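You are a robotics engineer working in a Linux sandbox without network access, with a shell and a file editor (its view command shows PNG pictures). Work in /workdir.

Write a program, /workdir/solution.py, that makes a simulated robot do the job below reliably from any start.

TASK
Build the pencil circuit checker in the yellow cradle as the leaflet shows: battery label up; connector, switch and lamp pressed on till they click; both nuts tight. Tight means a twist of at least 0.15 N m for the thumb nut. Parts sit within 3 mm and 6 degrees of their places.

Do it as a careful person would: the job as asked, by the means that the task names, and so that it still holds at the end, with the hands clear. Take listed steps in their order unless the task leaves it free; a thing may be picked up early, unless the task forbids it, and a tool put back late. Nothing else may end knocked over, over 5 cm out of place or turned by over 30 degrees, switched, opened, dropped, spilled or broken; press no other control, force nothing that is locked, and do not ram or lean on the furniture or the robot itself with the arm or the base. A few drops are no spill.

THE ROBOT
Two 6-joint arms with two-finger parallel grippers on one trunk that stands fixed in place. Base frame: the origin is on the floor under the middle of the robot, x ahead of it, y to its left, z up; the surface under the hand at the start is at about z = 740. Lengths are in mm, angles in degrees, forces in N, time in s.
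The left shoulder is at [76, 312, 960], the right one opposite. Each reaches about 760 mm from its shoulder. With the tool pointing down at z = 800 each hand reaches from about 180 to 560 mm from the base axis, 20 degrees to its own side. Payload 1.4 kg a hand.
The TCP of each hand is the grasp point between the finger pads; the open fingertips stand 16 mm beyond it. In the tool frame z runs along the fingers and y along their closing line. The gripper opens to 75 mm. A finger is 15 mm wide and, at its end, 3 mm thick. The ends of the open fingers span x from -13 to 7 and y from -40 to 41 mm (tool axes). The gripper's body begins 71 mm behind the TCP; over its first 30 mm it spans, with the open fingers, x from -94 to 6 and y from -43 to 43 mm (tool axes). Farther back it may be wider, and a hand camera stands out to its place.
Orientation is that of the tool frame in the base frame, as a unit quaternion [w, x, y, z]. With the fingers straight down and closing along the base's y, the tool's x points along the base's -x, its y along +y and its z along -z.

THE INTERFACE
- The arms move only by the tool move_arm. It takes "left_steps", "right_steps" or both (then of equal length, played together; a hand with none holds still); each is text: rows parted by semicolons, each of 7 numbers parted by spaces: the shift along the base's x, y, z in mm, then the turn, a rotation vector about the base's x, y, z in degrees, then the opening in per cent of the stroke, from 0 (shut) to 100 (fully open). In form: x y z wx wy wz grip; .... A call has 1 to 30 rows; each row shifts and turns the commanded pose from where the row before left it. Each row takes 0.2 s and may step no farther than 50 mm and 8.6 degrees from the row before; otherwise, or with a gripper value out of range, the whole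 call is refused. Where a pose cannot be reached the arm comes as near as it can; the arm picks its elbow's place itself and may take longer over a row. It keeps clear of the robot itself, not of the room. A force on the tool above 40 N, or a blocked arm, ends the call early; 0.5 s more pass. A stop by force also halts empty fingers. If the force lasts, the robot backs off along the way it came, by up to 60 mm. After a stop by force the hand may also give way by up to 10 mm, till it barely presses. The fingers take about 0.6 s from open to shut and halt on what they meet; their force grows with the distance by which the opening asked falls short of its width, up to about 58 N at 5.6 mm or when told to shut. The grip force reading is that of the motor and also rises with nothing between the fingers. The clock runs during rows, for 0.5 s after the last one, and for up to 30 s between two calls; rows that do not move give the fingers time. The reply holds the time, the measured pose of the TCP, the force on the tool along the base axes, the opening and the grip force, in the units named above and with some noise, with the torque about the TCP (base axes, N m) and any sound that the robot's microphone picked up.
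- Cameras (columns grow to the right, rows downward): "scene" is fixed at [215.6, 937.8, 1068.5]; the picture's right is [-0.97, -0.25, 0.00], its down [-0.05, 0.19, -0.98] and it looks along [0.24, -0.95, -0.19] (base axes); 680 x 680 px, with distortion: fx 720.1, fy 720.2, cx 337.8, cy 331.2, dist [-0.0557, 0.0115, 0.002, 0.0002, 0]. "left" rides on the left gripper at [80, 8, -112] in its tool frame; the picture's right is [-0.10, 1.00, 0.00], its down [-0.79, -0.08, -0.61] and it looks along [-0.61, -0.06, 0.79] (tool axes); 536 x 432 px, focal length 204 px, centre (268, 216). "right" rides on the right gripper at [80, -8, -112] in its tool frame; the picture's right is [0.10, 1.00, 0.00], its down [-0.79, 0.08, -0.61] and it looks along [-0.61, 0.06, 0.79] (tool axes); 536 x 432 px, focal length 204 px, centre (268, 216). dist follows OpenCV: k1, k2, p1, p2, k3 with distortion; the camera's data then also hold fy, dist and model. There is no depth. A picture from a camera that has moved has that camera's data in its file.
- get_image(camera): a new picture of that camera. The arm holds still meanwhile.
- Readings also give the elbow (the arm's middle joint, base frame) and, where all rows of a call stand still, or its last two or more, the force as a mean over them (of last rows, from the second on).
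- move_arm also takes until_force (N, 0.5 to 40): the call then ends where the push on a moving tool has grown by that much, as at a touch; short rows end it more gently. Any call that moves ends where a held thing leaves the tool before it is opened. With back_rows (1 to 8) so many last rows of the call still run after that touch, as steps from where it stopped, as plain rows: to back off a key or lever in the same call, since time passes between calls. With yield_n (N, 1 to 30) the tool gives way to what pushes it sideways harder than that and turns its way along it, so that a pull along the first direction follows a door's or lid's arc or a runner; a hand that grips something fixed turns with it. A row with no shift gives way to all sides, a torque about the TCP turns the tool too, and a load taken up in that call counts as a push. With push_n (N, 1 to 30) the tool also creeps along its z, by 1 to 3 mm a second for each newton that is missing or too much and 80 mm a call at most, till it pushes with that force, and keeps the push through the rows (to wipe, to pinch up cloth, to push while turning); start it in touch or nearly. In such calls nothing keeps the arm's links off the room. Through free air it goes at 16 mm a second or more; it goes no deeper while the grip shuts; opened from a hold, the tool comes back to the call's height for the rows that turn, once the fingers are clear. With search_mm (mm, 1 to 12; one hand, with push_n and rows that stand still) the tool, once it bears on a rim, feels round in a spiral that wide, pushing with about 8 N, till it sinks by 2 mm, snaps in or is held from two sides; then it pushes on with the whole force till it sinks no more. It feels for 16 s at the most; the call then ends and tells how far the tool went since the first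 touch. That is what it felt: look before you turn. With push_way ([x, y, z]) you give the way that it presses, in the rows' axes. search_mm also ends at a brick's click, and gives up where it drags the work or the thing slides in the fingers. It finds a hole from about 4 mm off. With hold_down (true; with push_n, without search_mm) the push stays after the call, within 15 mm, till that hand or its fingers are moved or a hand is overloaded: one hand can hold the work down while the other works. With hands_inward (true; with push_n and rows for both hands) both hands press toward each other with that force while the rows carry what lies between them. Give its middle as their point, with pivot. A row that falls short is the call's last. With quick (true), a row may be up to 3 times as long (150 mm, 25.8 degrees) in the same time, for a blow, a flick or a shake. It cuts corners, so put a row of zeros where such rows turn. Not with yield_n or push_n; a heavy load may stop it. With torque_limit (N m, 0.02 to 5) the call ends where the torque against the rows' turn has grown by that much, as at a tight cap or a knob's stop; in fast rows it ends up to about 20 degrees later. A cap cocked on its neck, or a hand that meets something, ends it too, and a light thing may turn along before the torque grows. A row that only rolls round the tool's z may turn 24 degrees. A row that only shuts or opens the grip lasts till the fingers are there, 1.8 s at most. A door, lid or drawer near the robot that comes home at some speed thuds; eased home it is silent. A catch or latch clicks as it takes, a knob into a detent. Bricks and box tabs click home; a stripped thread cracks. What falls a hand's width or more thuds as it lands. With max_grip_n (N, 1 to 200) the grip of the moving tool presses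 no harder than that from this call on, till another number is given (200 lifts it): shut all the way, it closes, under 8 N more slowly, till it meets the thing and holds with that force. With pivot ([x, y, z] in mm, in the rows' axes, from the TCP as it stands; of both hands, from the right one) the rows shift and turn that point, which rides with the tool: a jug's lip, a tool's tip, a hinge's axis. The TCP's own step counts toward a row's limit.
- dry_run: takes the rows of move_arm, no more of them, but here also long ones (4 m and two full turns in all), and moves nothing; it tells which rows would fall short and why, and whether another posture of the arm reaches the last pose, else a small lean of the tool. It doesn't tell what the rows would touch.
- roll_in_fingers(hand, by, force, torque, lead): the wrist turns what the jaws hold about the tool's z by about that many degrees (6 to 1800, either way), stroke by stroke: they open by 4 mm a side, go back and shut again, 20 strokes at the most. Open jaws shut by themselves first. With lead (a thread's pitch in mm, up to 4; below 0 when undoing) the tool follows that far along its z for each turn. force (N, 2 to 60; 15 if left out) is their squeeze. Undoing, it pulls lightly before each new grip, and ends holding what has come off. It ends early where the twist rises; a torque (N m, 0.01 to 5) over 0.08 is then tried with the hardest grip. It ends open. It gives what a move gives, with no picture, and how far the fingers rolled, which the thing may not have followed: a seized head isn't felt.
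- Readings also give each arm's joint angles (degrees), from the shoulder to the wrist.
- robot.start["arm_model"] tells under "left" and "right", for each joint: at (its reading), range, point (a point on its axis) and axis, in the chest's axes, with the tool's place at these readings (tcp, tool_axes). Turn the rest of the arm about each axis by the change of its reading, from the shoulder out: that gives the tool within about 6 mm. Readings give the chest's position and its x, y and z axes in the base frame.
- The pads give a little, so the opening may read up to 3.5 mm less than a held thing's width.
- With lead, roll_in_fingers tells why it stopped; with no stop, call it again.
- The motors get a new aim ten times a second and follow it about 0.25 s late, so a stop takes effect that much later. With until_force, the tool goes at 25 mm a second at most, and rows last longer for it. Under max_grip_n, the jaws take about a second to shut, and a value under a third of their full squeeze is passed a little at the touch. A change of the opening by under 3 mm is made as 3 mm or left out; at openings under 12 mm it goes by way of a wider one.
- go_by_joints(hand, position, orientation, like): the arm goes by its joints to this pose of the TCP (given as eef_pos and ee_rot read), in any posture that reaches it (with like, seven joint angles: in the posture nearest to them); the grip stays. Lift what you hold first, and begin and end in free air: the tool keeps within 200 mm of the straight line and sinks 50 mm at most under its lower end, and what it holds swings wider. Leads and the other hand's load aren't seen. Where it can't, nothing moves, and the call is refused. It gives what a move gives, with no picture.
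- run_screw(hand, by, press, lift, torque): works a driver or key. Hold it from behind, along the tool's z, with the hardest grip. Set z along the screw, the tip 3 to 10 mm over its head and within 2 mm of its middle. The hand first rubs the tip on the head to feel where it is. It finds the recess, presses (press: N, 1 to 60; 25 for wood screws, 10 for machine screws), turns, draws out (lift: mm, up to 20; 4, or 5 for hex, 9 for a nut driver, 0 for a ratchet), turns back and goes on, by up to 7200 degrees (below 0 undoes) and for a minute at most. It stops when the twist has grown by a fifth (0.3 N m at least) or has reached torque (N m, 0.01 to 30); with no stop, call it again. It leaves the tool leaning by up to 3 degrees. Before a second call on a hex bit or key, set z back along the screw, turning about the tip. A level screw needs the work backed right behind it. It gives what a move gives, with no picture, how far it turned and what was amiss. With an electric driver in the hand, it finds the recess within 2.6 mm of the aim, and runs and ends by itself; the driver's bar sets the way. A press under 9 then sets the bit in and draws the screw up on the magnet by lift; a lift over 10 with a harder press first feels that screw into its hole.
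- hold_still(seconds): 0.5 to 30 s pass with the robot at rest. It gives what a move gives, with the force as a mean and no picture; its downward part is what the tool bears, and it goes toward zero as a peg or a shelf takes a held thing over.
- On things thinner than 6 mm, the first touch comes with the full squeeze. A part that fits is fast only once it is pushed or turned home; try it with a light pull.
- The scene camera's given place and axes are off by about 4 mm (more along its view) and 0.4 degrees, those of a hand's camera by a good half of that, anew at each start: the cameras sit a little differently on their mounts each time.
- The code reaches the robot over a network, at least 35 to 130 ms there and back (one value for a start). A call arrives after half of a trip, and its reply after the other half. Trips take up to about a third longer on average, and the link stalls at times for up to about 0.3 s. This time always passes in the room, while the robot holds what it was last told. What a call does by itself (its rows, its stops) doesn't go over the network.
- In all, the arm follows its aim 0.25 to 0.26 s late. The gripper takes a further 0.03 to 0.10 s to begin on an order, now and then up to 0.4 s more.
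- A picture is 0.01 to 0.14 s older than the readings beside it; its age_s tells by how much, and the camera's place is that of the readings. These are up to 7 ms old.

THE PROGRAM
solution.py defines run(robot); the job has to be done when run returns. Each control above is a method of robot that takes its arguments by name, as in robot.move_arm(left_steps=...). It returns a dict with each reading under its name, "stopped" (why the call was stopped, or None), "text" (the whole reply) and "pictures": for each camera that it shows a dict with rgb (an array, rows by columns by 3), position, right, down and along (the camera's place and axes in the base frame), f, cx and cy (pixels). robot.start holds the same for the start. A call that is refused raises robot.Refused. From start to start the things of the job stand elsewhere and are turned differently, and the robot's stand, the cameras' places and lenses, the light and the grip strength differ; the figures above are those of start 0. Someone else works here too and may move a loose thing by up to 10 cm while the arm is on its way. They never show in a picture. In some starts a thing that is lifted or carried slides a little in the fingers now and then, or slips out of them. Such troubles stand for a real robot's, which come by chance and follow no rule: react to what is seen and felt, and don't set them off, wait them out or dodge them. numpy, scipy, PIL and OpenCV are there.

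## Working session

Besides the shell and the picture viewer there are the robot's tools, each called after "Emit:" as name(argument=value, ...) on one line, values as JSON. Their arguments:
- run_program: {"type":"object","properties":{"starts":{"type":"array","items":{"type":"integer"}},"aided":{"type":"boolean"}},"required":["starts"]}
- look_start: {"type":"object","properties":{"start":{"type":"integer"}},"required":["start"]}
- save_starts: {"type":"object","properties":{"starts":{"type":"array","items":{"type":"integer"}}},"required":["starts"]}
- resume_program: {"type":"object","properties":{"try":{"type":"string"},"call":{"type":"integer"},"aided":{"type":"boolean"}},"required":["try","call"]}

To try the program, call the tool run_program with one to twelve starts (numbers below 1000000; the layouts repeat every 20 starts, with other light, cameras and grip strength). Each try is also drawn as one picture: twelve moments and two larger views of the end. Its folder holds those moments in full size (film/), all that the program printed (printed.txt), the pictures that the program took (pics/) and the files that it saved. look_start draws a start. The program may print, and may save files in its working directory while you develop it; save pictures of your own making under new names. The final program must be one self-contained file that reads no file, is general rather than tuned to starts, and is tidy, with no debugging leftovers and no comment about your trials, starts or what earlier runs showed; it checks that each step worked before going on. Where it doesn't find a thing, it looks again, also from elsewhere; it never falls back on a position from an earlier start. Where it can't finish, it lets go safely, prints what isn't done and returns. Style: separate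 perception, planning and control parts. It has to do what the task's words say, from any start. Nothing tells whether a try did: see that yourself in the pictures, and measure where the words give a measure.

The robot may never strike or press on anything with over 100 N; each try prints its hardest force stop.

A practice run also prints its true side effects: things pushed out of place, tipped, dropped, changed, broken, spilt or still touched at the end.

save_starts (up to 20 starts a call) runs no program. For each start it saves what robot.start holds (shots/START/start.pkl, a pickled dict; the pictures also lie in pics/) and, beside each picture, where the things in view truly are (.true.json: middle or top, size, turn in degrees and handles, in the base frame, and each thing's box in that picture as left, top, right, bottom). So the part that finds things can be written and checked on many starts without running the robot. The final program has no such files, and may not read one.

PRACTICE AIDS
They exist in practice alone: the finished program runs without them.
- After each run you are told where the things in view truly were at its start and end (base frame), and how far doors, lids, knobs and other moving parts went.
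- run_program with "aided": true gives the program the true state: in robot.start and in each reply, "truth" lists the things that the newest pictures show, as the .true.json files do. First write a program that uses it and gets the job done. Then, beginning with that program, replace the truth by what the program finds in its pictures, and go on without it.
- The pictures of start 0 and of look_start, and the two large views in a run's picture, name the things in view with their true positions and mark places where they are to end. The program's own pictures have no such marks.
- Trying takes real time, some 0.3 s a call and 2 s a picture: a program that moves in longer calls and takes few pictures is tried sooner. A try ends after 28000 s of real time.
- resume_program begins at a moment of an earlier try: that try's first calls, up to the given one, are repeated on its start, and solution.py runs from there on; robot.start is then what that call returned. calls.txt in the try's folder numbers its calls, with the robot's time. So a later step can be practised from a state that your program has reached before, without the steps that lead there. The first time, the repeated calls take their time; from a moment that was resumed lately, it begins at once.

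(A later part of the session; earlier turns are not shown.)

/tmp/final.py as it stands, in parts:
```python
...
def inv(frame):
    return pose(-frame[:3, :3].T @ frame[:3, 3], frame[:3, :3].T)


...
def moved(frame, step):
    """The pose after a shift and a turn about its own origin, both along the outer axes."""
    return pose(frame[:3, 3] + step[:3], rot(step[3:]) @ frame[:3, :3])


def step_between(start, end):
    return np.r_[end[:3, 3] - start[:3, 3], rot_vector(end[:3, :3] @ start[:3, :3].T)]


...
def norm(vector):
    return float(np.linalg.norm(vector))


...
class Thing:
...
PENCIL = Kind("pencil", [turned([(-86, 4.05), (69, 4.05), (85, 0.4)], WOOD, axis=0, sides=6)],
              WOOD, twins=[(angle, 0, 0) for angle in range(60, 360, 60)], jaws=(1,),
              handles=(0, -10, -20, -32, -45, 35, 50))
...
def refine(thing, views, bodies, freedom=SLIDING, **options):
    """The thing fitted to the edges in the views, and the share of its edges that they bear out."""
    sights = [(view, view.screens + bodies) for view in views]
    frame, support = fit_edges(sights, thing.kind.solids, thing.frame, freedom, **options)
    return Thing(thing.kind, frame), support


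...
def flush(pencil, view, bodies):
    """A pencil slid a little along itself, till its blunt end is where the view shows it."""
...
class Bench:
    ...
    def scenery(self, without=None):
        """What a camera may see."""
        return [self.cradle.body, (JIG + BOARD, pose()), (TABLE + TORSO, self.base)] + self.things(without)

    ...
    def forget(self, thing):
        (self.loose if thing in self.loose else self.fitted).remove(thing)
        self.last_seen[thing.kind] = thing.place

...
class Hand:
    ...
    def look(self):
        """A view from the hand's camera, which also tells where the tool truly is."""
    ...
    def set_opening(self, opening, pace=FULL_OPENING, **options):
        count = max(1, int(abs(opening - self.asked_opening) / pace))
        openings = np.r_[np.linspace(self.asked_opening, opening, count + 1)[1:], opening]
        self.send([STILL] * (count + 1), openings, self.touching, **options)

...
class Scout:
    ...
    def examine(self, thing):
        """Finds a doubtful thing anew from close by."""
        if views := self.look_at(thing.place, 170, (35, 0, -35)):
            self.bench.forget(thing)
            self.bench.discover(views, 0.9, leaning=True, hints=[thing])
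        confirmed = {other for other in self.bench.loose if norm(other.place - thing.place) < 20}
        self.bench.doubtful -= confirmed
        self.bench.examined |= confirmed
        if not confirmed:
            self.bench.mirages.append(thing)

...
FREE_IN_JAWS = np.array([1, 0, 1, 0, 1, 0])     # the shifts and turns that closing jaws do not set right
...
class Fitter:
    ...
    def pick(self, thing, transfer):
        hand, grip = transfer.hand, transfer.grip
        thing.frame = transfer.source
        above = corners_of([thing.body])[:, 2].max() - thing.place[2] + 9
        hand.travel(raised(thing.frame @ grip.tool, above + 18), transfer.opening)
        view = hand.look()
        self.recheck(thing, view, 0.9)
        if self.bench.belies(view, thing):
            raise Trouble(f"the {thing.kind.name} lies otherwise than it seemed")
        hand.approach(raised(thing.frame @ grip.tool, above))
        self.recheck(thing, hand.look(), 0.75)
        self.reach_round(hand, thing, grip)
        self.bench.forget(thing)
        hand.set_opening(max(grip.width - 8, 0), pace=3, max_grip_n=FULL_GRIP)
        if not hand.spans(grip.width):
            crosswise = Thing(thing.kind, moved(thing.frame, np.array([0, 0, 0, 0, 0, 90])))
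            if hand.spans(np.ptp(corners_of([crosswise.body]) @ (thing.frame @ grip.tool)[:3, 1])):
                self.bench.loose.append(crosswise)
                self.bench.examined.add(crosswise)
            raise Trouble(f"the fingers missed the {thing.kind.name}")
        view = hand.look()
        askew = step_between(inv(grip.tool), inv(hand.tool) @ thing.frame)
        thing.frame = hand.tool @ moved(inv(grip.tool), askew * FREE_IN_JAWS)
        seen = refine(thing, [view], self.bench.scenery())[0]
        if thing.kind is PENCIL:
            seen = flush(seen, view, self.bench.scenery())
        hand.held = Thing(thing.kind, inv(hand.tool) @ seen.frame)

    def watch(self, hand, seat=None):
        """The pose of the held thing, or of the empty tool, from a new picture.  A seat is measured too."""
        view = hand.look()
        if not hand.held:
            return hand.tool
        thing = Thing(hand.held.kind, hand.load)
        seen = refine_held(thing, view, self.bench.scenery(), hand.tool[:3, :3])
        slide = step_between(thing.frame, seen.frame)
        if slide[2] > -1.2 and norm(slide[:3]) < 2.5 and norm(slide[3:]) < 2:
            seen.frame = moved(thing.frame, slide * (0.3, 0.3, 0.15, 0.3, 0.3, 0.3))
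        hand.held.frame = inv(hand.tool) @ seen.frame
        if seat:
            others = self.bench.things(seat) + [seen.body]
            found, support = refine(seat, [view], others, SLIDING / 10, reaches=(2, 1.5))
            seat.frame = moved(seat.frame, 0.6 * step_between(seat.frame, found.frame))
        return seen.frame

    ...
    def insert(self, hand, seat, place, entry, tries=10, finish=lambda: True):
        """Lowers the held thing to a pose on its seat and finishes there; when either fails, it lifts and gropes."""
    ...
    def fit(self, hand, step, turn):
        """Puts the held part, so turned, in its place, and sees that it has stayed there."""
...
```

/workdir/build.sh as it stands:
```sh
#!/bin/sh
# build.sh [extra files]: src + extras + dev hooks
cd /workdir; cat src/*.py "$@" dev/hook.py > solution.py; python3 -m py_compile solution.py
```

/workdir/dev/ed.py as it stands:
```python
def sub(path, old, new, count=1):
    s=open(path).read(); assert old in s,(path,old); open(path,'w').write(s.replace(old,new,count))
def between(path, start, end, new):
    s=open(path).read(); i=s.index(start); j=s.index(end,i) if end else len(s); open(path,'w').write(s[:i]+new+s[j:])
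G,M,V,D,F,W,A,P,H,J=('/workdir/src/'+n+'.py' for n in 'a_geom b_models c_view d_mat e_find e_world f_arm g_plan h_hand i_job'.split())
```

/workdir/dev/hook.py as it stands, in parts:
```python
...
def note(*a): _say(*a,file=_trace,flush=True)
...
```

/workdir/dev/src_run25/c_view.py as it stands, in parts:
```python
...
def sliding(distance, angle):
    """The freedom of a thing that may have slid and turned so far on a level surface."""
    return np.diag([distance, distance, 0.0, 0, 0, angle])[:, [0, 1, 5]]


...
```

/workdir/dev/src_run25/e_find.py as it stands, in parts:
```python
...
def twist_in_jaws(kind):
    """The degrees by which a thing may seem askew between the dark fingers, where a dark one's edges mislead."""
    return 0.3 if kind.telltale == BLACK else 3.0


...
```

View /workdir/v/a.png

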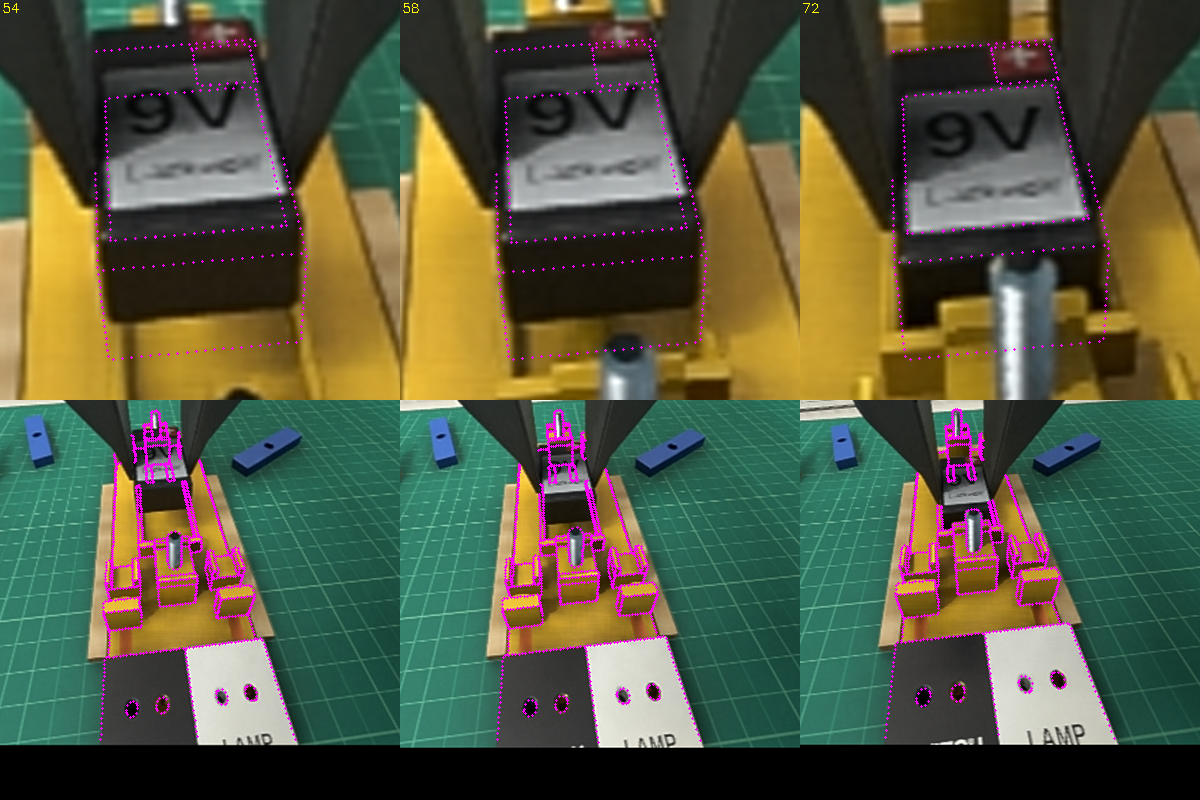

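```bash
cd /workdir && cat > /tmp/e.py <<'E'
import sys; sys.path.insert(0,'dev')
from ed import *
sub(J,"""        self.bench.forget(thing)
        hand.set_opening(max(grip.width - 8, 0), pace=3""","""        self.bench.forget(thing)
        between_jaws = inv(hand.tool) @ thing.frame
        hand.set_opening(max(grip.width - 8, 0), pace=3""")
between(J,"""        view = hand.look()
        askew = ""","    def watch(",'''        self.measure_hold(hand, thing, grip, between_jaws)

    def measure_hold(self, hand, thing, grip, between_jaws):
        """Finds a thing in the closed jaws.  If the arm gave as they shut, it may have stayed or gone along."""
        view, bodies, fits = hand.look(), self.bench.scenery(), []
        for held, doubt in ((inv(hand.tool) @ thing.frame, 0.0), (between_jaws, 0.03)):
            askew = step_between(inv(grip.tool), held)
            squared = Thing(thing.kind, hand.tool @ moved(inv(grip.tool), askew * FREE_IN_JAWS))
            seen, support = refine(squared, [view], bodies, sliding(3, twist_in_jaws(thing.kind)))
            fits.append((support - doubt - 0.04 * norm(seen.place - squared.place), seen))
            note('   hold', askew[:3], '%.2f %.2f' % (support, fits[-1][0]), seen.place)  #D
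        seen = max(fits, key=lambda fit: fit[0])[1]
        if thing.kind is PENCIL:
            seen = flush(seen, view, bodies)
        hand.held = Thing(thing.kind, inv(hand.tool) @ seen.frame)
        note('   gripped', step_between(inv(grip.tool), hand.held.frame), 'before', askew)  #D

''')
E
python3 /tmp/e.py; ./final.sh /tmp/final.py; ./build.sh
```

```text
2290 lines
undefined []
unused []
unused attr set()
```

Emit:
run_program(starts=[244,280,282,283,284,286,287,288,293,294,297,298], aided=true)

```text
start 244: the program ran to its end; ended at 916 s after 607 calls; force stops 0; side effects: none; picture: runs/027_start244/film.png
truly, at the start (base frame, mm): kit battery middle [474.0, 160.0, 761.0], turned -90.0 degrees; probe pencil middle [423.0, 80.0, 769.0], turned 0.0 degrees; probe pencil middle [423.0, 30.0, 769.0], turned 0.0 degrees; clamp bar middle [556.0, -96.0, 756.0], turned -67.0 degrees; clamp bar middle [414.0, -227.0, 756.0], turned -68.0 degrees; battery connector middle [375.0, 160.0, 759.0], turned -90.0 degrees; thumb nut middle [360.0, -200.0, 759.0], turned 90.0 degrees; thumb nut middle [339.0, -259.0, 759.0], turned -23.0 degrees; plug-in switch middle [396.0, -395.0, 765.0], turned -13.0 degrees; plug-in lamp middle [301.0, -316.0, 767.0], turned 76.0 degrees; grey school sock middle [312.0, 464.0, 748.0], its own corners (two of the hem, then the upper outer ends) [[347.0, 605.0, 749.0], [246.0, 470.0, 749.0], [322.0, 312.0, 750.0], [371.0, 340.0, 751.0]], the middle of its top edge [317.0, 492.0, 745.0], 100% lying open; sock tray middle [350.0, 463.0, 746.0], turned -90.0 degrees; grey school sock middle [396.0, 464.0, 748.0], its own corners (two of the hem, then the upper outer ends) [[431.0, 605.0, 749.0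], [330.0, 470.0, 749.0], [406.0, 312.0, 750.0], [455.0, 340.0, 751.0]], the middle of its top edge [401.0, 492.0, 745.0], 100% lying open; checker cradle middle [403.0, -95.0, 773.0], turned -90.0 degrees; green work board middle [425.0, -95.0, 755.0], turned -90.0 degrees; pink wiping cloth middle [576.0, 408.0, 766.0], its own corners [[611.0, 320.0, 753.0], [599.0, 391.0, 745.0], [541.0, 531.0, 786.0], [614.0, 349.0, 777.0]], 24% lying open
truly, at the end (base frame, mm): kit battery middle [423.0, -95.0, 766.0], turned -91.0 degrees; probe pencil middle [455.0, -73.0, 771.0], turned -180.0 degrees; probe pencil middle [454.0, -119.0, 771.0], turned 180.0 degrees; clamp bar middle [474.0, -96.0, 779.0], turned -91.0 degrees; clamp bar middle [381.0, -94.0, 779.0], turned -92.0 degrees; battery connector middle [452.0, -96.0, 766.0], turned -91.0 degrees; thumb nut middle [475.0, -96.0, 790.0], turned 39.0 degrees; thumb nut middle [381.0, -95.0, 790.0], turned -63.0 degrees; plug-in switch middle [337.0, -79.0, 772.0], turned 89.0 degrees; plug-in lamp middle [336.0, -110.0, 775.0], turned 89.0 degrees; grey school sock middle [312.0, 464.0, 748.0], its own corners (two of the hem, then the upper outer ends) [[347.0, 605.0, 749.0], [246.0, 470.0, 749.0], [322.0, 312.0, 750.0], [371.0, 340.0, 751.0]], the middle of its top edge [317.0, 492.0, 745.0], 100% lying open; sock tray middle [350.0, 463.0, 746.0], turned -90.0 degrees; grey school sock middle [396.0, 464.0, 748.0], its own corners (two of the hem, then the upper outer ends) [[431.0, 605.0, 749.0], [330.0, 470.0, 749.0], [406.0, 312.0, 750.0], [455.0, 340.0, 751.0]], the middle of its top edge [401.0, 492.0, 745.0], 100% lying open; washing tray middle [595.0, 463.0, 757.0], turned -90.0 degrees; checker cradle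 middle [403.0, -95.0, 773.0], turned -91.0 degrees; green work board middle [425.0, -95.0, 755.0], turned -90.0 degrees
connector: it has not stayed in its place
The circuit checker is built.

start 280: the program ran to its end; ended at 1274 s after 898 calls; force stops 0; side effects: none; picture: runs/027_start280/film.png
truly, at the start (base frame, mm): kit battery middle [574.0, 310.0, 761.0], turned -90.0 degrees; probe pencil middle [523.0, 230.0, 769.0], turned 0.0 degrees; probe pencil middle [523.0, 180.0, 769.0], turned 0.0 degrees; clamp bar middle [608.0, 148.0, 756.0], turned -160.0 degrees; clamp bar middle [571.0, -27.0, 756.0], turned 120.0 degrees; battery connector middle [475.0, 310.0, 759.0], turned -90.0 degrees; thumb nut middle [379.0, -13.0, 759.0], turned -135.0 degrees; thumb nut middle [390.0, -134.0, 759.0], turned 63.0 degrees; plug-in switch middle [441.0, -254.0, 765.0], turned 122.0 degrees; plug-in lamp middle [572.0, -270.0, 767.0], turned -27.0 degrees; checker cradle middle [503.0, 55.0, 773.0], turned -90.0 degrees; green work board middle [525.0, 55.0, 755.0], turned -90.0 degrees
truly, at the end (base frame, mm): kit battery middle [524.0, 56.0, 766.0], turned -90.0 degrees; probe pencil middle [556.0, 79.0, 771.0], turned -174.0 degrees; probe pencil middle [556.0, 33.0, 771.0], turned -175.0 degrees; clamp bar middle [482.0, 56.0, 779.0], turned 89.0 degrees; clamp bar middle [576.0, 56.0, 779.0], turned 92.0 degrees; battery connector middle [554.0, 56.0, 766.0], turned -90.0 degrees; thumb nut middle [482.0, 56.0, 790.0], turned 10.0 degrees; thumb nut middle [576.0, 56.0, 790.0], turned 38.0 degrees; plug-in switch middle [438.0, 71.0, 772.0], turned -90.0 degrees; plug-in lamp middle [438.0, 41.0, 775.0], turned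 90.0 degrees; grey school sock middle [412.0, 614.0, 748.0], its own corners (two of the hem, then the upper outer ends) [[447.0, 756.0, 749.0], [346.0, 620.0, 749.0], [422.0, 462.0, 750.0], [471.0, 490.0, 751.0]], the middle of its top edge [416.0, 642.0, 745.0], 100% lying open; sock tray middle [450.0, 613.0, 746.0], turned -90.0 degrees; grey school sock middle [496.0, 614.0, 748.0], its own corners (two of the hem, then the upper outer ends) [[531.0, 756.0, 749.0], [430.0, 620.0, 749.0], [506.0, 462.0, 750.0], [555.0, 490.0, 751.0]], the middle of its top edge [500.0, 642.0, 745.0], 100% lying open
lamp: it keeps catching on the way down
The circuit checker is built.

start 282: the program ran to its end; ended at 983 s after 648 calls; force stops 0; side effects: none; picture: runs/027_start282/film.png
truly, at the start (base frame, mm): kit battery middle [524.0, 260.0, 761.0], turned -90.0 degrees; probe pencil middle [473.0, 180.0, 769.0], turned -1.0 degrees; probe pencil middle [473.0, 130.0, 769.0], turned -1.0 degrees; clamp bar middle [594.0, -45.0, 756.0], turned 148.0 degrees; clamp bar middle [598.0, 38.0, 756.0], turned 51.0 degrees; battery connector middle [425.0, 260.0, 759.0], turned -90.0 degrees; thumb nut middle [330.0, -51.0, 759.0], turned 55.0 degrees; thumb nut middle [368.0, -151.0, 759.0], turned 146.0 degrees; plug-in switch middle [619.0, -216.0, 765.0], turned -12.0 degrees; plug-in lamp middle [554.0, -263.0, 767.0], turned 25.0 degrees; grey school sock middle [362.0, 564.0, 748.0], its own corners (two of the hem, then the upper outer ends) [[397.0, 706.0, 749.0], [296.0, 570.0, 749.0], [372.0, 412.0, 750.0], [421.0, 440.0, 751.0]], the middle of its top edge [366.0, 592.0, 745.0], 100% lying open; sock tray middle [400.0, 563.0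, 746.0], turned -90.0 degrees; grey school sock middle [446.0, 564.0, 748.0], its own corners (two of the hem, then the upper outer ends) [[481.0, 706.0, 749.0], [380.0, 570.0, 749.0], [456.0, 412.0, 750.0], [505.0, 440.0, 751.0]], the middle of its top edge [450.0, 592.0, 745.0], 100% lying open; pink wiping cloth middle [626.0, 509.0, 766.0], its own corners [[660.0, 421.0, 753.0], [649.0, 491.0, 745.0], [591.0, 631.0, 786.0], [664.0, 450.0, 777.0]], 24% lying open
truly, at the end (base frame, mm): kit battery middle [473.0, 5.0, 766.0], turned -90.0 degrees; probe pencil middle [505.0, 28.0, 771.0], turned 157.0 degrees; probe pencil middle [505.0, -18.0, 771.0], turned 166.0 degrees; clamp bar middle [431.0, 5.0, 779.0], turned 89.0 degrees; clamp bar middle [525.0, 4.0, 779.0], turned 91.0 degrees; battery connector middle [503.0, 5.0, 766.0], turned -90.0 degrees; thumb nut middle [525.0, 5.0, 790.0], turned -162.0 degrees; thumb nut middle [431.0, 6.0, 790.0], turned 111.0 degrees; plug-in switch middle [387.0, 21.0, 772.0], turned 90.0 degrees; plug-in lamp middle [387.0, -9.0, 775.0], turned 90.0 degrees; grey school sock middle [362.0, 564.0, 748.0], its own corners (two of the hem, then the upper outer ends) [[397.0, 706.0, 749.0], [296.0, 570.0, 749.0], [372.0, 412.0, 750.0], [421.0, 440.0, 751.0]], the middle of its top edge [366.0, 592.0, 745.0], 100% lying open; sock tray middle [400.0, 563.0, 746.0], turned -90.0 degrees; grey school sock middle [446.0, 564.0, 748.0], its own corners (two of the hem, then the upper outer ends) [[481.0, 706.0, 749.0], [380.0, 570.0, 749.0], [456.0, 412.0, 750.0], [505.0, 440.0, 751.0]], the middle of its top edge [450.0, 592.0, 745.0], 100% lying open; pink wiping cloth middle [626.0, 509.0, 766.0], its own corners [[660.0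, 421.0, 753.0], [649.0, 491.0, 745.0], [591.0, 631.0, 786.0], [664.0, 450.0, 777.0]], 24% lying open
The circuit checker is built.

start 283: the program ran to its end; ended at 991 s after 645 calls; force stops 0; side effects: none; picture: runs/027_start283/film.png
truly, at the start (base frame, mm): kit battery middle [524.0, 160.0, 761.0], turned -90.0 degrees; probe pencil middle [473.0, 80.0, 769.0], turned -1.0 degrees; probe pencil middle [473.0, 30.0, 769.0], turned -1.0 degrees; clamp bar middle [523.0, -2.0, 756.0], turned -49.0 degrees; clamp bar middle [456.0, -187.0, 756.0], turned -93.0 degrees; battery connector middle [425.0, 160.0, 759.0], turned -90.0 degrees; thumb nut middle [369.0, -181.0, 759.0], turned -32.0 degrees; thumb nut middle [339.0, -275.0, 759.0], turned 166.0 degrees; plug-in switch middle [645.0, -353.0, 750.0], turned -94.0 degrees; plug-in lamp middle [479.0, -361.0, 767.0], turned 141.0 degrees; grey school sock middle [362.0, 464.0, 748.0], its own corners (two of the hem, then the upper outer ends) [[397.0, 605.0, 749.0], [296.0, 470.0, 749.0], [372.0, 312.0, 750.0], [421.0, 340.0, 751.0]], the middle of its top edge [367.0, 492.0, 745.0], 100% lying open; sock tray middle [400.0, 463.0, 746.0], turned -90.0 degrees; grey school sock middle [446.0, 464.0, 748.0], its own corners (two of the hem, then the upper outer ends) [[481.0, 605.0, 749.0], [380.0, 470.0, 749.0], [456.0, 312.0, 750.0], [505.0, 340.0, 751.0]], the middle of its top edge [451.0, 492.0, 745.0], 100% lying open; checker cradle middle [454.0, -95.0, 773.0], turned -90.0 degrees; green work board middle [475.0, -95.0, 755.0], turned -90.0 degrees; pink wiping cloth middle [626.0, 408.0, 766.0], its own corners [[661.0, 320.0, 753.0], [649.0, 391.0, 745.0],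 [591.0, 531.0, 786.0], [664.0, 349.0, 777.0]], 24% lying open
truly, at the end (base frame, mm): kit battery middle [474.0, -96.0, 766.0], turned -90.0 degrees; probe pencil middle [505.0, -119.0, 771.0], turned 168.0 degrees; probe pencil middle [506.0, -73.0, 771.0], turned 169.0 degrees; clamp bar middle [432.0, -96.0, 779.0], turned -91.0 degrees; clamp bar middle [526.0, -97.0, 779.0], turned -91.0 degrees; battery connector middle [503.0, -96.0, 766.0], turned -90.0 degrees; thumb nut middle [431.0, -95.0, 790.0], turned 111.0 degrees; thumb nut middle [525.0, -96.0, 790.0], turned 118.0 degrees; plug-in switch middle [388.0, -80.0, 772.0], turned -90.0 degrees; plug-in lamp middle [387.0, -110.0, 775.0], turned -90.0 degrees; grey school sock middle [362.0, 464.0, 748.0], its own corners (two of the hem, then the upper outer ends) [[397.0, 605.0, 749.0], [296.0, 470.0, 749.0], [372.0, 312.0, 750.0], [421.0, 340.0, 751.0]], the middle of its top edge [367.0, 492.0, 745.0], 100% lying open; sock tray middle [400.0, 463.0, 746.0], turned -90.0 degrees; pink wiping cloth middle [626.0, 408.0, 766.0], its own corners [[661.0, 320.0, 753.0], [649.0, 391.0, 745.0], [591.0, 531.0, 786.0], [664.0, 349.0, 777.0]], 24% lying open; washing tray middle [645.0, 463.0, 757.0], turned -90.0 degrees; checker cradle middle [454.0, -95.0, 773.0], turned -90.0 degrees
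The circuit checker is built.

start 284: the program ran to its end; ended at 843 s after 602 calls; force stops 0; side effects: none; picture: runs/027_start284/film.png
truly, at the start (base frame, mm): kit battery middle [474.0, 160.0, 761.0], turned -90.0 degrees; probe pencil middle [423.0, 80.0, 769.0], turned 0.0 degrees; probe pencil middle [423.0, 30.0, 769.0], turned 0.0 degrees; clamp bar middle [556.0, -96.0, 756.0], turned -67.0 degrees; clamp bar middle [414.0, -227.0, 756.0], turned -68.0 degrees; battery connector middle [375.0, 160.0, 759.0], turned -90.0 degrees; thumb nut middle [360.0, -200.0, 759.0], turned 90.0 degrees; thumb nut middle [339.0, -259.0, 759.0], turned -23.0 degrees; plug-in switch middle [396.0, -395.0, 765.0], turned -13.0 degrees; plug-in lamp middle [301.0, -316.0, 767.0], turned 76.0 degrees; grey school sock middle [312.0, 464.0, 748.0], its own corners (two of the hem, then the upper outer ends) [[347.0, 605.0, 749.0], [246.0, 470.0, 749.0], [322.0, 312.0, 750.0], [371.0, 340.0, 751.0]], the middle of its top edge [317.0, 492.0, 745.0], 100% lying open; sock tray middle [350.0, 463.0, 746.0], turned -90.0 degrees; grey school sock middle [396.0, 464.0, 748.0], its own corners (two of the hem, then the upper outer ends) [[431.0, 605.0, 749.0], [330.0, 470.0, 749.0], [406.0, 312.0, 750.0], [455.0, 340.0, 751.0]], the middle of its top edge [401.0, 492.0, 745.0], 100% lying open; checker cradle middle [403.0, -95.0, 773.0], turned -90.0 degrees; green work board middle [425.0, -95.0, 755.0], turned -90.0 degrees; pink wiping cloth middle [576.0, 408.0, 766.0], its own corners [[611.0, 320.0, 753.0], [599.0, 391.0, 745.0], [541.0, 531.0, 786.0], [614.0, 349.0, 777.0]], 24% lying open
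truly, at the end (base frame, mm): kit battery middle [424.0, -96.0, 766.0], turned -91.0 degrees; probe pencil middle [455.0, -119.0, 771.0], turned -176.0 degrees; probe pencil middle [455.0, -73.0, 771.0], turned -177.0 degrees; clamp bar middle [381.0, -95.0, 779.0], turned -91.0 degrees; clamp bar middle [475.0, -96.0, 779.0], turned -91.0 degrees; battery connector middle [453.0, -96.0, 766.0], turned -91.0 degrees; thumb nut middle [381.0, -95.0, 790.0], turned -143.0 degrees; thumb nut middle [475.0, -96.0, 790.0], turned -62.0 degrees; plug-in switch middle [337.0, -80.0, 772.0], turned 89.0 degrees; plug-in lamp middle [337.0, -110.0, 774.0], turned 89.0 degrees; grey school sock middle [312.0, 464.0, 748.0], its own corners (two of the hem, then the upper outer ends) [[347.0, 605.0, 749.0], [246.0, 470.0, 749.0], [322.0, 312.0, 750.0], [371.0, 340.0, 751.0]], the middle of its top edge [317.0, 492.0, 745.0], 100% lying open; sock tray middle [350.0, 463.0, 746.0], turned -90.0 degrees; grey school sock middle [396.0, 464.0, 748.0], its own corners (two of the hem, then the upper outer ends) [[431.0, 605.0, 749.0], [330.0, 470.0, 749.0], [406.0, 312.0, 750.0], [455.0, 340.0, 751.0]], the middle of its top edge [401.0, 492.0, 745.0], 100% lying open; pink wiping cloth middle [576.0, 408.0, 766.0], its own corners [[611.0, 320.0, 753.0], [599.0, 391.0, 745.0], [541.0, 531.0, 786.0], [614.0, 349.0, 777.0]], 24% lying open; washing tray middle [595.0, 463.0, 757.0], turned -90.0 degrees; checker cradle middle [403.0, -95.0, 773.0], turned -91.0 degrees
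The circuit checker is built.

start 286: the program ran to its end; ended at 906 s after 604 calls; force stops 0; side effects: none; picture: runs/027_start286/film.png
truly, at the start (base frame, mm): kit battery middle [474.0, 260.0, 761.0], turned -90.0 degrees; probe pencil middle [423.0, 180.0, 769.0], turned -2.0 degrees; probe pencil middle [423.0, 130.0, 769.0], turned -2.0 degrees; clamp bar middle [558.0, 45.0, 756.0], turned -77.0 degrees; clamp bar middle [514.0, -69.0, 756.0], turned -26.0 degrees; battery connector middle [375.0, 260.0, 759.0], turned -90.0 degrees; thumb nut middle [281.0, 36.0, 759.0], turned 85.0 degrees; thumb nut middle [280.0, -171.0, 759.0], turned -114.0 degrees; plug-in switch middle [454.0, -320.0, 765.0], turned 93.0 degrees; plug-in lamp middle [521.0, -244.0, 767.0], turned -42.0 degrees; checker cradle middle [403.0, 5.0, 773.0], turned -90.0 degrees; green work board middle [425.0, 5.0, 755.0], turned -90.0 degrees
truly, at the end (base frame, mm): kit battery middle [423.0, 5.0, 766.0], turned -90.0 degrees; probe pencil middle [456.0, 28.0, 771.0], turned 177.0 degrees; probe pencil middle [455.0, -18.0, 771.0], turned 176.0 degrees; clamp bar middle [381.0, 5.0, 779.0], turned -91.0 degrees; clamp bar middle [475.0, 5.0, 779.0], turned -91.0 degrees; battery connector middle [452.0, 5.0, 766.0], turned -90.0 degrees; thumb nut middle [381.0, 5.0, 790.0], turned 44.0 degrees; thumb nut middle [475.0, 5.0, 790.0], turned -83.0 degrees; plug-in switch middle [337.0, 20.0, 772.0], turned -90.0 degrees; plug-in lamp middle [337.0, -9.0, 775.0], turned 90.0 degrees; sock tray middle [350.0, 563.0, 746.0], turned -90.0 degrees; grey school sock middle [396.0, 564.0, 748.0], its own corners (two of the hem, then the upper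 outer ends) [[431.0, 705.0, 749.0], [330.0, 570.0, 749.0], [406.0, 412.0, 750.0], [455.0, 440.0, 751.0]], the middle of its top edge [401.0, 592.0, 745.0], 100% lying open; pink wiping cloth middle [576.0, 508.0, 766.0], its own corners [[611.0, 420.0, 753.0], [599.0, 491.0, 745.0], [541.0, 631.0, 786.0], [614.0, 449.0, 777.0]], 24% lying open; washing tray middle [595.0, 563.0, 757.0], turned -90.0 degrees
The circuit checker is built.

start 287: the program ran to its end; ended at 1308 s after 702 calls; force stops 0; side effects: none; picture: runs/027_start287/film.png
truly, at the start (base frame, mm): kit battery middle [474.0, 210.0, 761.0], turned -90.0 degrees; probe pencil middle [423.0, 130.0, 769.0], turned -2.0 degrees; probe pencil middle [423.0, 80.0, 769.0], turned -2.0 degrees; clamp bar middle [529.0, 82.0, 756.0], turned -173.0 degrees; clamp bar middle [380.0, -163.0, 756.0], turned -48.0 degrees; battery connector middle [375.0, 210.0, 759.0], turned -90.0 degrees; thumb nut middle [555.0, -65.0, 759.0], turned 61.0 degrees; thumb nut middle [392.0, -223.0, 759.0], turned 175.0 degrees; plug-in switch middle [355.0, -322.0, 765.0], turned 156.0 degrees; plug-in lamp middle [448.0, -347.0, 767.0], turned -78.0 degrees; grey school sock middle [312.0, 514.0, 748.0], its own corners (two of the hem, then the upper outer ends) [[347.0, 655.0, 749.0], [246.0, 520.0, 749.0], [322.0, 362.0, 750.0], [371.0, 390.0, 751.0]], the middle of its top edge [317.0, 542.0, 745.0], 100% lying open; sock tray middle [350.0, 513.0, 746.0], turned -90.0 degrees; grey school sock middle [396.0, 514.0, 748.0], its own corners (two of the hem, then the upper outer ends) [[431.0, 655.0, 749.0], [330.0, 520.0, 749.0], [406.0, 362.0, 750.0], [455.0, 390.0, 751.0]], the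 middle of its top edge [401.0, 542.0, 745.0], 100% lying open; checker cradle middle [403.0, -45.0, 773.0], turned -90.0 degrees; green work board middle [425.0, -45.0, 755.0], turned -90.0 degrees; pink wiping cloth middle [576.0, 458.0, 766.0], its own corners [[611.0, 370.0, 753.0], [599.0, 441.0, 745.0], [541.0, 581.0, 786.0], [614.0, 399.0, 777.0]], 24% lying open
truly, at the end (base frame, mm): kit battery middle [423.0, -45.0, 766.0], turned -91.0 degrees; probe pencil middle [456.0, -23.0, 771.0], turned -1.0 degrees; probe pencil middle [455.0, -69.0, 771.0], turned -1.0 degrees; clamp bar middle [381.0, -46.0, 779.0], turned 89.0 degrees; clamp bar middle [475.0, -45.0, 779.0], turned -90.0 degrees; battery connector middle [453.0, -46.0, 766.0], turned -91.0 degrees; thumb nut middle [475.0, -46.0, 796.0], turned 102.0 degrees; thumb nut middle [381.0, -45.0, 790.0], turned -11.0 degrees; plug-in switch middle [355.0, -322.0, 765.0], turned 156.0 degrees; plug-in lamp middle [448.0, -347.0, 767.0], turned -78.0 degrees; grey school sock middle [312.0, 514.0, 748.0], its own corners (two of the hem, then the upper outer ends) [[347.0, 655.0, 749.0], [246.0, 520.0, 749.0], [322.0, 362.0, 750.0], [371.0, 390.0, 751.0]], the middle of its top edge [317.0, 542.0, 745.0], 100% lying open; sock tray middle [350.0, 513.0, 746.0], turned -90.0 degrees; grey school sock middle [396.0, 514.0, 748.0], its own corners (two of the hem, then the upper outer ends) [[431.0, 655.0, 749.0], [330.0, 520.0, 749.0], [406.0, 362.0, 750.0], [455.0, 390.0, 751.0]], the middle of its top edge [401.0, 542.0, 745.0], 100% lying open; pink wiping cloth middle [576.0, 458.0, 766.0], its own corners [[611.0, 370.0, 753.0], [599.0, 441.0, 745.0], [541.0, 581.0, 786.0], [614.0, 399.0, 777.0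]], 24% lying open; washing tray middle [595.0, 513.0, 757.0], turned -90.0 degrees; blue wiping cloth middle [595.0, 600.0, 762.0], its own corners [[639.0, 583.0, 745.0], [583.0, 509.0, 746.0], [580.0, 638.0, 775.0], [653.0, 686.0, 757.0]], 24% lying open
far thumb nut: it does not get tight
battery: no hand can take it
battery: right hand out of reach, approached as far as the arm can
battery: right hand out of reach, approached as far as the arm can
battery: right hand out of reach, approached as far as the arm can
battery: right hand out of reach, approached as far as the arm can
battery: right hand out of reach, approached as far as the arm can
battery: right hand out of reach, approached as far as the arm can
battery: right hand out of reach, approached as far as the arm can
battery: right hand out of reach, approached as far as the arm can
battery: right hand out of reach, approached as far as the arm can
Stopped: the battery could not be fitted.  Not done: battery, connector, far clamp bar, near clamp bar, far thumb nut, switch, lamp

start 288: the program ran to its end; ended at 878 s after 575 calls; force stops 0; side effects: none; picture: runs/027_start288/film.png
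truly, at the start (base frame, mm): kit battery middle [424.0, 210.0, 761.0], turned -90.0 degrees; probe pencil middle [373.0, 130.0, 769.0], turned -1.0 degrees; probe pencil middle [373.0, 80.0, 769.0], turned -1.0 degrees; clamp bar middle [407.0, 125.0, 756.0], turned 98.0 degrees; clamp bar middle [479.0, 8.0, 756.0], turned -116.0 degrees; battery connector middle [325.0, 210.0, 759.0], turned -90.0 degrees; thumb nut middle [442.0, -158.0, 759.0], turned 114.0 degrees; thumb nut middle [267.0, -230.0, 759.0], turned 137.0 degrees; plug-in switch middle [291.0, -336.0, 765.0], turned 80.0 degrees; plug-in lamp middle [513.0, -309.0, 767.0], turned -60.0 degrees; checker cradle middle [354.0, -45.0, 773.0], turned -90.0 degrees; green work board middle [375.0, -45.0, 755.0], turned -90.0 degrees; circuit checker leaflet middle [656.0, -87.0, 873.0], turned -87.0 degrees
truly, at the end (base frame, mm): kit battery middle [374.0, -45.0, 766.0], turned -91.0 degrees; probe pencil middle [406.0, -23.0, 771.0], turned 163.0 degrees; probe pencil middle [406.0, -69.0, 771.0], turned 161.0 degrees; clamp bar middle [332.0, -44.0, 779.0], turned 89.0 degrees; clamp bar middle [425.0, -45.0, 779.0], turned 89.0 degrees; battery connector middle [403.0, -45.0, 766.0], turned -91.0 degrees; thumb nut middle [331.0, -45.0, 790.0], turned 108.0 degrees; thumb nut middle [425.0, -45.0, 790.0], turned 141.0 degrees; plug-in switch middle [288.0, -29.0, 772.0], turned 89.0 degrees; plug-in lamp middle [287.0, -59.0, 774.0], turned 90.0 degrees; grey school sock middle [262.0, 514.0, 748.0], its own corners (two of the hem, then the upper outer ends) [[297.0, 655.0, 749.0], [196.0, 520.0, 749.0], [272.0, 362.0, 750.0], [321.0, 390.0, 751.0]], the middle of its top edge [267.0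, 542.0, 745.0], 100% lying open; sock tray middle [300.0, 513.0, 746.0], turned -90.0 degrees; grey school sock middle [346.0, 514.0, 748.0], its own corners (two of the hem, then the upper outer ends) [[381.0, 655.0, 749.0], [280.0, 520.0, 749.0], [356.0, 362.0, 750.0], [405.0, 390.0, 751.0]], the middle of its top edge [351.0, 542.0, 745.0], 100% lying open; washing tray middle [545.0, 513.0, 757.0], turned -90.0 degrees; checker cradle middle [354.0, -45.0, 773.0], turned -91.0 degrees
battery: the battery is not where it was
The circuit checker is built.

start 293: the program ran to its end; ended at 797 s after 510 calls; force stops 0; side effects: none; picture: runs/027_start293/film.png
truly, at the start (base frame, mm): kit battery middle [374.0, 310.0, 761.0], turned -90.0 degrees; probe pencil middle [323.0, 230.0, 769.0], turned 0.0 degrees; probe pencil middle [323.0, 180.0, 769.0], turned 0.0 degrees; clamp bar middle [464.0, -59.0, 756.0], turned -88.0 degrees; clamp bar middle [419.0, 209.0, 756.0], turned -164.0 degrees; battery connector middle [275.0, 310.0, 759.0], turned -90.0 degrees; thumb nut middle [312.0, -74.0, 759.0], turned 168.0 degrees; thumb nut middle [221.0, -126.0, 759.0], turned -2.0 degrees; plug-in switch middle [216.0, -169.0, 765.0], turned -179.0 degrees; plug-in lamp middle [236.0, -265.0, 767.0], turned 57.0 degrees; checker cradle middle [303.0, 55.0, 773.0], turned -90.0 degrees; green work board middle [325.0, 55.0, 755.0], turned -90.0 degrees; circuit checker leaflet middle [616.0, 5.0, 873.0], turned -92.0 degrees; pink wiping cloth middle [476.0, 558.0, 766.0], its own corners [[511.0, 470.0, 753.0], [499.0, 541.0, 745.0], [441.0, 681.0, 786.0], [514.0, 499.0, 777.0]], 24% lying open; grey school sock middle [296.0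, 614.0, 748.0], its own corners (two of the hem, then the upper outer ends) [[331.0, 755.0, 749.0], [230.0, 620.0, 749.0], [306.0, 462.0, 750.0], [355.0, 490.0, 751.0]], the middle of its top edge [301.0, 642.0, 745.0], 100% lying open
truly, at the end (base frame, mm): kit battery middle [324.0, 54.0, 766.0], turned -90.0 degrees; probe pencil middle [356.0, 77.0, 771.0], turned 175.0 degrees; probe pencil middle [355.0, 31.0, 771.0], turned 174.0 degrees; clamp bar middle [281.0, 54.0, 779.0], turned -91.0 degrees; clamp bar middle [375.0, 53.0, 779.0], turned -91.0 degrees; battery connector middle [353.0, 54.0, 766.0], turned -90.0 degrees; thumb nut middle [281.0, 55.0, 790.0], turned -178.0 degrees; thumb nut middle [375.0, 54.0, 790.0], turned 114.0 degrees; plug-in switch middle [237.0, 70.0, 772.0], turned -90.0 degrees; plug-in lamp middle [237.0, 40.0, 775.0], turned 89.0 degrees; grey school sock middle [296.0, 614.0, 748.0], its own corners (two of the hem, then the upper outer ends) [[331.0, 755.0, 749.0], [230.0, 620.0, 749.0], [306.0, 462.0, 750.0], [355.0, 490.0, 751.0]], the middle of its top edge [301.0, 642.0, 745.0], 100% lying open; grey school sock middle [212.0, 614.0, 748.0], its own corners (two of the hem, then the upper outer ends) [[247.0, 755.0, 749.0], [146.0, 620.0, 749.0], [222.0, 462.0, 750.0], [271.0, 490.0, 751.0]], the middle of its top edge [217.0, 642.0, 745.0], 100% lying open; sock tray middle [250.0, 613.0, 746.0], turned -90.0 degrees; washing tray middle [495.0, 613.0, 757.0], turned -90.0 degrees; shirt tub middle [540.0, -555.0, 775.0], turned 0.0 degrees; orange t-shirt middle [559.0, -541.0, 779.0], its own corners (two of the hem, then the upper outer ends) [[619.0, -517.0, 745.0], [568.0, -564.0, 745.0], [451.0, -531.0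, 745.0], [534.0, -502.0, 745.0]], the middle of its top edge [543.0, -519.0, 820.0], 17% lying open
The circuit checker is built.

start 294: the program ran to its end; ended at 1083 s after 725 calls; force stops 0; side effects: none; picture: runs/027_start294/film.png
truly, at the start (base frame, mm): kit battery middle [524.0, 260.0, 761.0], turned -90.0 degrees; probe pencil middle [473.0, 180.0, 769.0], turned -1.0 degrees; probe pencil middle [473.0, 130.0, 769.0], turned -1.0 degrees; clamp bar middle [568.0, 53.0, 756.0], turned -82.0 degrees; clamp bar middle [356.0, -93.0, 756.0], turned -34.0 degrees; battery connector middle [425.0, 260.0, 759.0], turned -90.0 degrees; thumb nut middle [343.0, -16.0, 759.0], turned -168.0 degrees; thumb nut middle [360.0, -147.0, 759.0], turned 58.0 degrees; plug-in switch middle [377.0, -279.0, 765.0], turned -178.0 degrees; plug-in lamp middle [496.0, -304.0, 767.0], turned 18.0 degrees; checker cradle middle [453.0, 5.0, 773.0], turned -90.0 degrees; green work board middle [475.0, 5.0, 755.0], turned -90.0 degrees
truly, at the end (base frame, mm): kit battery middle [474.0, 4.0, 766.0], turned -91.0 degrees; probe pencil middle [505.0, -18.0, 771.0], turned 177.0 degrees; probe pencil middle [506.0, 27.0, 771.0], turned 177.0 degrees; clamp bar middle [431.0, 6.0, 779.0], turned -91.0 degrees; clamp bar middle [525.0, 4.0, 779.0], turned -90.0 degrees; battery connector middle [503.0, 4.0, 766.0], turned -91.0 degrees; thumb nut middle [431.0, 5.0, 790.0], turned 110.0 degrees; thumb nut middle [525.0, 4.0, 790.0], turned -37.0 degrees; plug-in switch middle [387.0, 20.0, 772.0], turned -91.0 degrees; plug-in lamp middle [387.0, -10.0, 774.0], turned 89.0 degrees; grey school sock middle [362.0, 564.0, 748.0], its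 own corners (two of the hem, then the upper outer ends) [[397.0, 705.0, 749.0], [296.0, 570.0, 749.0], [372.0, 412.0, 750.0], [421.0, 440.0, 751.0]], the middle of its top edge [367.0, 592.0, 745.0], 100% lying open; sock tray middle [400.0, 563.0, 746.0], turned -90.0 degrees; grey school sock middle [446.0, 564.0, 748.0], its own corners (two of the hem, then the upper outer ends) [[481.0, 705.0, 749.0], [380.0, 570.0, 749.0], [456.0, 412.0, 750.0], [505.0, 440.0, 751.0]], the middle of its top edge [451.0, 592.0, 745.0], 100% lying open; pink wiping cloth middle [626.0, 508.0, 766.0], its own corners [[661.0, 420.0, 753.0], [649.0, 491.0, 745.0], [591.0, 631.0, 786.0], [664.0, 449.0, 777.0]], 24% lying open
The circuit checker is built.

start 297: the program ran to its end; ended at 935 s after 622 calls; force stops 0; side effects: none; picture: runs/027_start297/film.png
truly, at the start (base frame, mm): kit battery middle [424.0, 210.0, 761.0], turned -90.0 degrees; probe pencil middle [373.0, 130.0, 769.0], turned -1.0 degrees; probe pencil middle [373.0, 80.0, 769.0], turned -1.0 degrees; clamp bar middle [498.0, -65.0, 756.0], turned 154.0 degrees; clamp bar middle [503.0, 17.0, 756.0], turned -110.0 degrees; battery connector middle [325.0, 210.0, 759.0], turned -90.0 degrees; thumb nut middle [390.0, -163.0, 759.0], turned -140.0 degrees; thumb nut middle [243.0, -200.0, 759.0], turned -111.0 degrees; plug-in switch middle [453.0, -316.0, 765.0], turned -95.0 degrees; plug-in lamp middle [404.0, -392.0, 756.0], turned -23.0 degrees; checker cradle middle [353.0, -45.0, 773.0], turned -90.0 degrees; green work board middle [375.0, -45.0, 755.0], turned -90.0 degrees; circuit checker leaflet middle [681.0, -101.0, 873.0], turned -89.0 degrees; grey school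 sock middle [346.0, 514.0, 748.0], its own corners (two of the hem, then the upper outer ends) [[381.0, 655.0, 749.0], [280.0, 520.0, 749.0], [356.0, 362.0, 750.0], [405.0, 390.0, 751.0]], the middle of its top edge [351.0, 542.0, 745.0], 100% lying open
truly, at the end (base frame, mm): kit battery middle [373.0, -46.0, 766.0], turned -91.0 degrees; probe pencil middle [406.0, -23.0, 771.0], turned 170.0 degrees; probe pencil middle [405.0, -69.0, 771.0], turned 169.0 degrees; clamp bar middle [331.0, -45.0, 779.0], turned 89.0 degrees; clamp bar middle [425.0, -47.0, 779.0], turned -91.0 degrees; battery connector middle [402.0, -46.0, 766.0], turned -91.0 degrees; thumb nut middle [331.0, -45.0, 790.0], turned -145.0 degrees; thumb nut middle [425.0, -46.0, 790.0], turned -56.0 degrees; plug-in switch middle [287.0, -30.0, 772.0], turned -91.0 degrees; plug-in lamp middle [287.0, -60.0, 775.0], turned 89.0 degrees; grey school sock middle [262.0, 514.0, 748.0], its own corners (two of the hem, then the upper outer ends) [[297.0, 655.0, 749.0], [196.0, 520.0, 749.0], [272.0, 362.0, 750.0], [321.0, 390.0, 751.0]], the middle of its top edge [267.0, 542.0, 745.0], 100% lying open; sock tray middle [300.0, 513.0, 746.0], turned -90.0 degrees; grey school sock middle [346.0, 514.0, 748.0], its own corners (two of the hem, then the upper outer ends) [[381.0, 655.0, 749.0], [280.0, 520.0, 749.0], [356.0, 362.0, 750.0], [405.0, 390.0, 751.0]], the middle of its top edge [351.0, 542.0, 745.0], 100% lying open; pink wiping cloth middle [526.0, 458.0, 766.0], its own corners [[561.0, 370.0, 753.0], [549.0, 441.0, 745.0], [491.0, 581.0, 786.0], [564.0, 399.0, 777.0]], 24% lying open; washing tray middle [545.0, 513.0, 757.0], turned -90.0 degrees; blue wiping cloth middle [545.0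, 600.0, 762.0], its own corners [[589.0, 583.0, 745.0], [533.0, 509.0, 746.0], [530.0, 638.0, 775.0], [603.0, 686.0, 757.0]], 24% lying open
lamp: the lamp is not where it was
The circuit checker is built.

start 298: the program ran to its end; ended at 958 s after 634 calls; force stops 0; side effects: none; picture: runs/027_start298/film.png
truly, at the start (base frame, mm): kit battery middle [474.0, 260.0, 761.0], turned -90.0 degrees; probe pencil middle [423.0, 180.0, 769.0], turned -1.0 degrees; probe pencil middle [423.0, 130.0, 769.0], turned -1.0 degrees; clamp bar middle [535.0, -5.0, 756.0], turned 4.0 degrees; clamp bar middle [479.0, -61.0, 756.0], turned -156.0 degrees; battery connector middle [375.0, 260.0, 759.0], turned -90.0 degrees; thumb nut middle [288.0, -59.0, 759.0], turned -129.0 degrees; thumb nut middle [470.0, -155.0, 759.0], turned 176.0 degrees; plug-in switch middle [303.0, -290.0, 765.0], turned -91.0 degrees; plug-in lamp middle [546.0, -262.0, 767.0], turned -155.0 degrees; checker cradle middle [403.0, 5.0, 773.0], turned -90.0 degrees; green work board middle [425.0, 5.0, 755.0], turned -90.0 degrees; circuit checker leaflet middle [709.0, -66.0, 873.0], turned -87.0 degrees
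truly, at the end (base frame, mm): kit battery middle [424.0, 5.0, 766.0], turned -90.0 degrees; probe pencil middle [456.0, 28.0, 771.0], turned 169.0 degrees; probe pencil middle [455.0, -18.0, 771.0], turned 166.0 degrees; clamp bar middle [382.0, 5.0, 779.0], turned -91.0 degrees; clamp bar middle [475.0, 5.0, 779.0], turned -91.0 degrees; battery connector middle [453.0, 5.0, 766.0], turned -90.0 degrees; thumb nut middle [382.0, 5.0, 790.0], turned 21.0 degrees; thumb nut middle [476.0, 5.0, 790.0], turned 5.0 degrees; plug-in switch middle [338.0, 21.0, 772.0], turned -90.0 degrees; plug-in lamp middle [337.0, -9.0, 774.0], turned 90.0 degrees; grey school sock middle [312.0, 564.0, 748.0], its own corners (two of the hem, then the upper outer ends) [[347.0, 706.0, 749.0], [246.0, 570.0, 749.0], [322.0, 412.0, 750.0], [371.0, 440.0, 751.0]], the middle of its top edge [316.0, 592.0, 745.0], 100% lying open; sock tray middle [350.0, 563.0, 746.0], turned -90.0 degrees; grey school sock middle [396.0, 564.0, 748.0], its own corners (two of the hem, then the upper outer ends) [[431.0, 706.0, 749.0], [330.0, 570.0, 749.0], [406.0, 412.0, 750.0], [455.0, 440.0, 751.0]], the middle of its top edge [400.0, 592.0, 745.0], 100% lying open; pink wiping cloth middle [576.0, 509.0, 766.0], its own corners [[610.0, 421.0, 753.0], [599.0, 491.0, 745.0], [541.0, 631.0, 786.0], [614.0, 449.0, 777.0]], 24% lying open; washing tray middle [595.0, 563.0, 757.0], turned -90.0 degrees
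The circuit checker is built.
```

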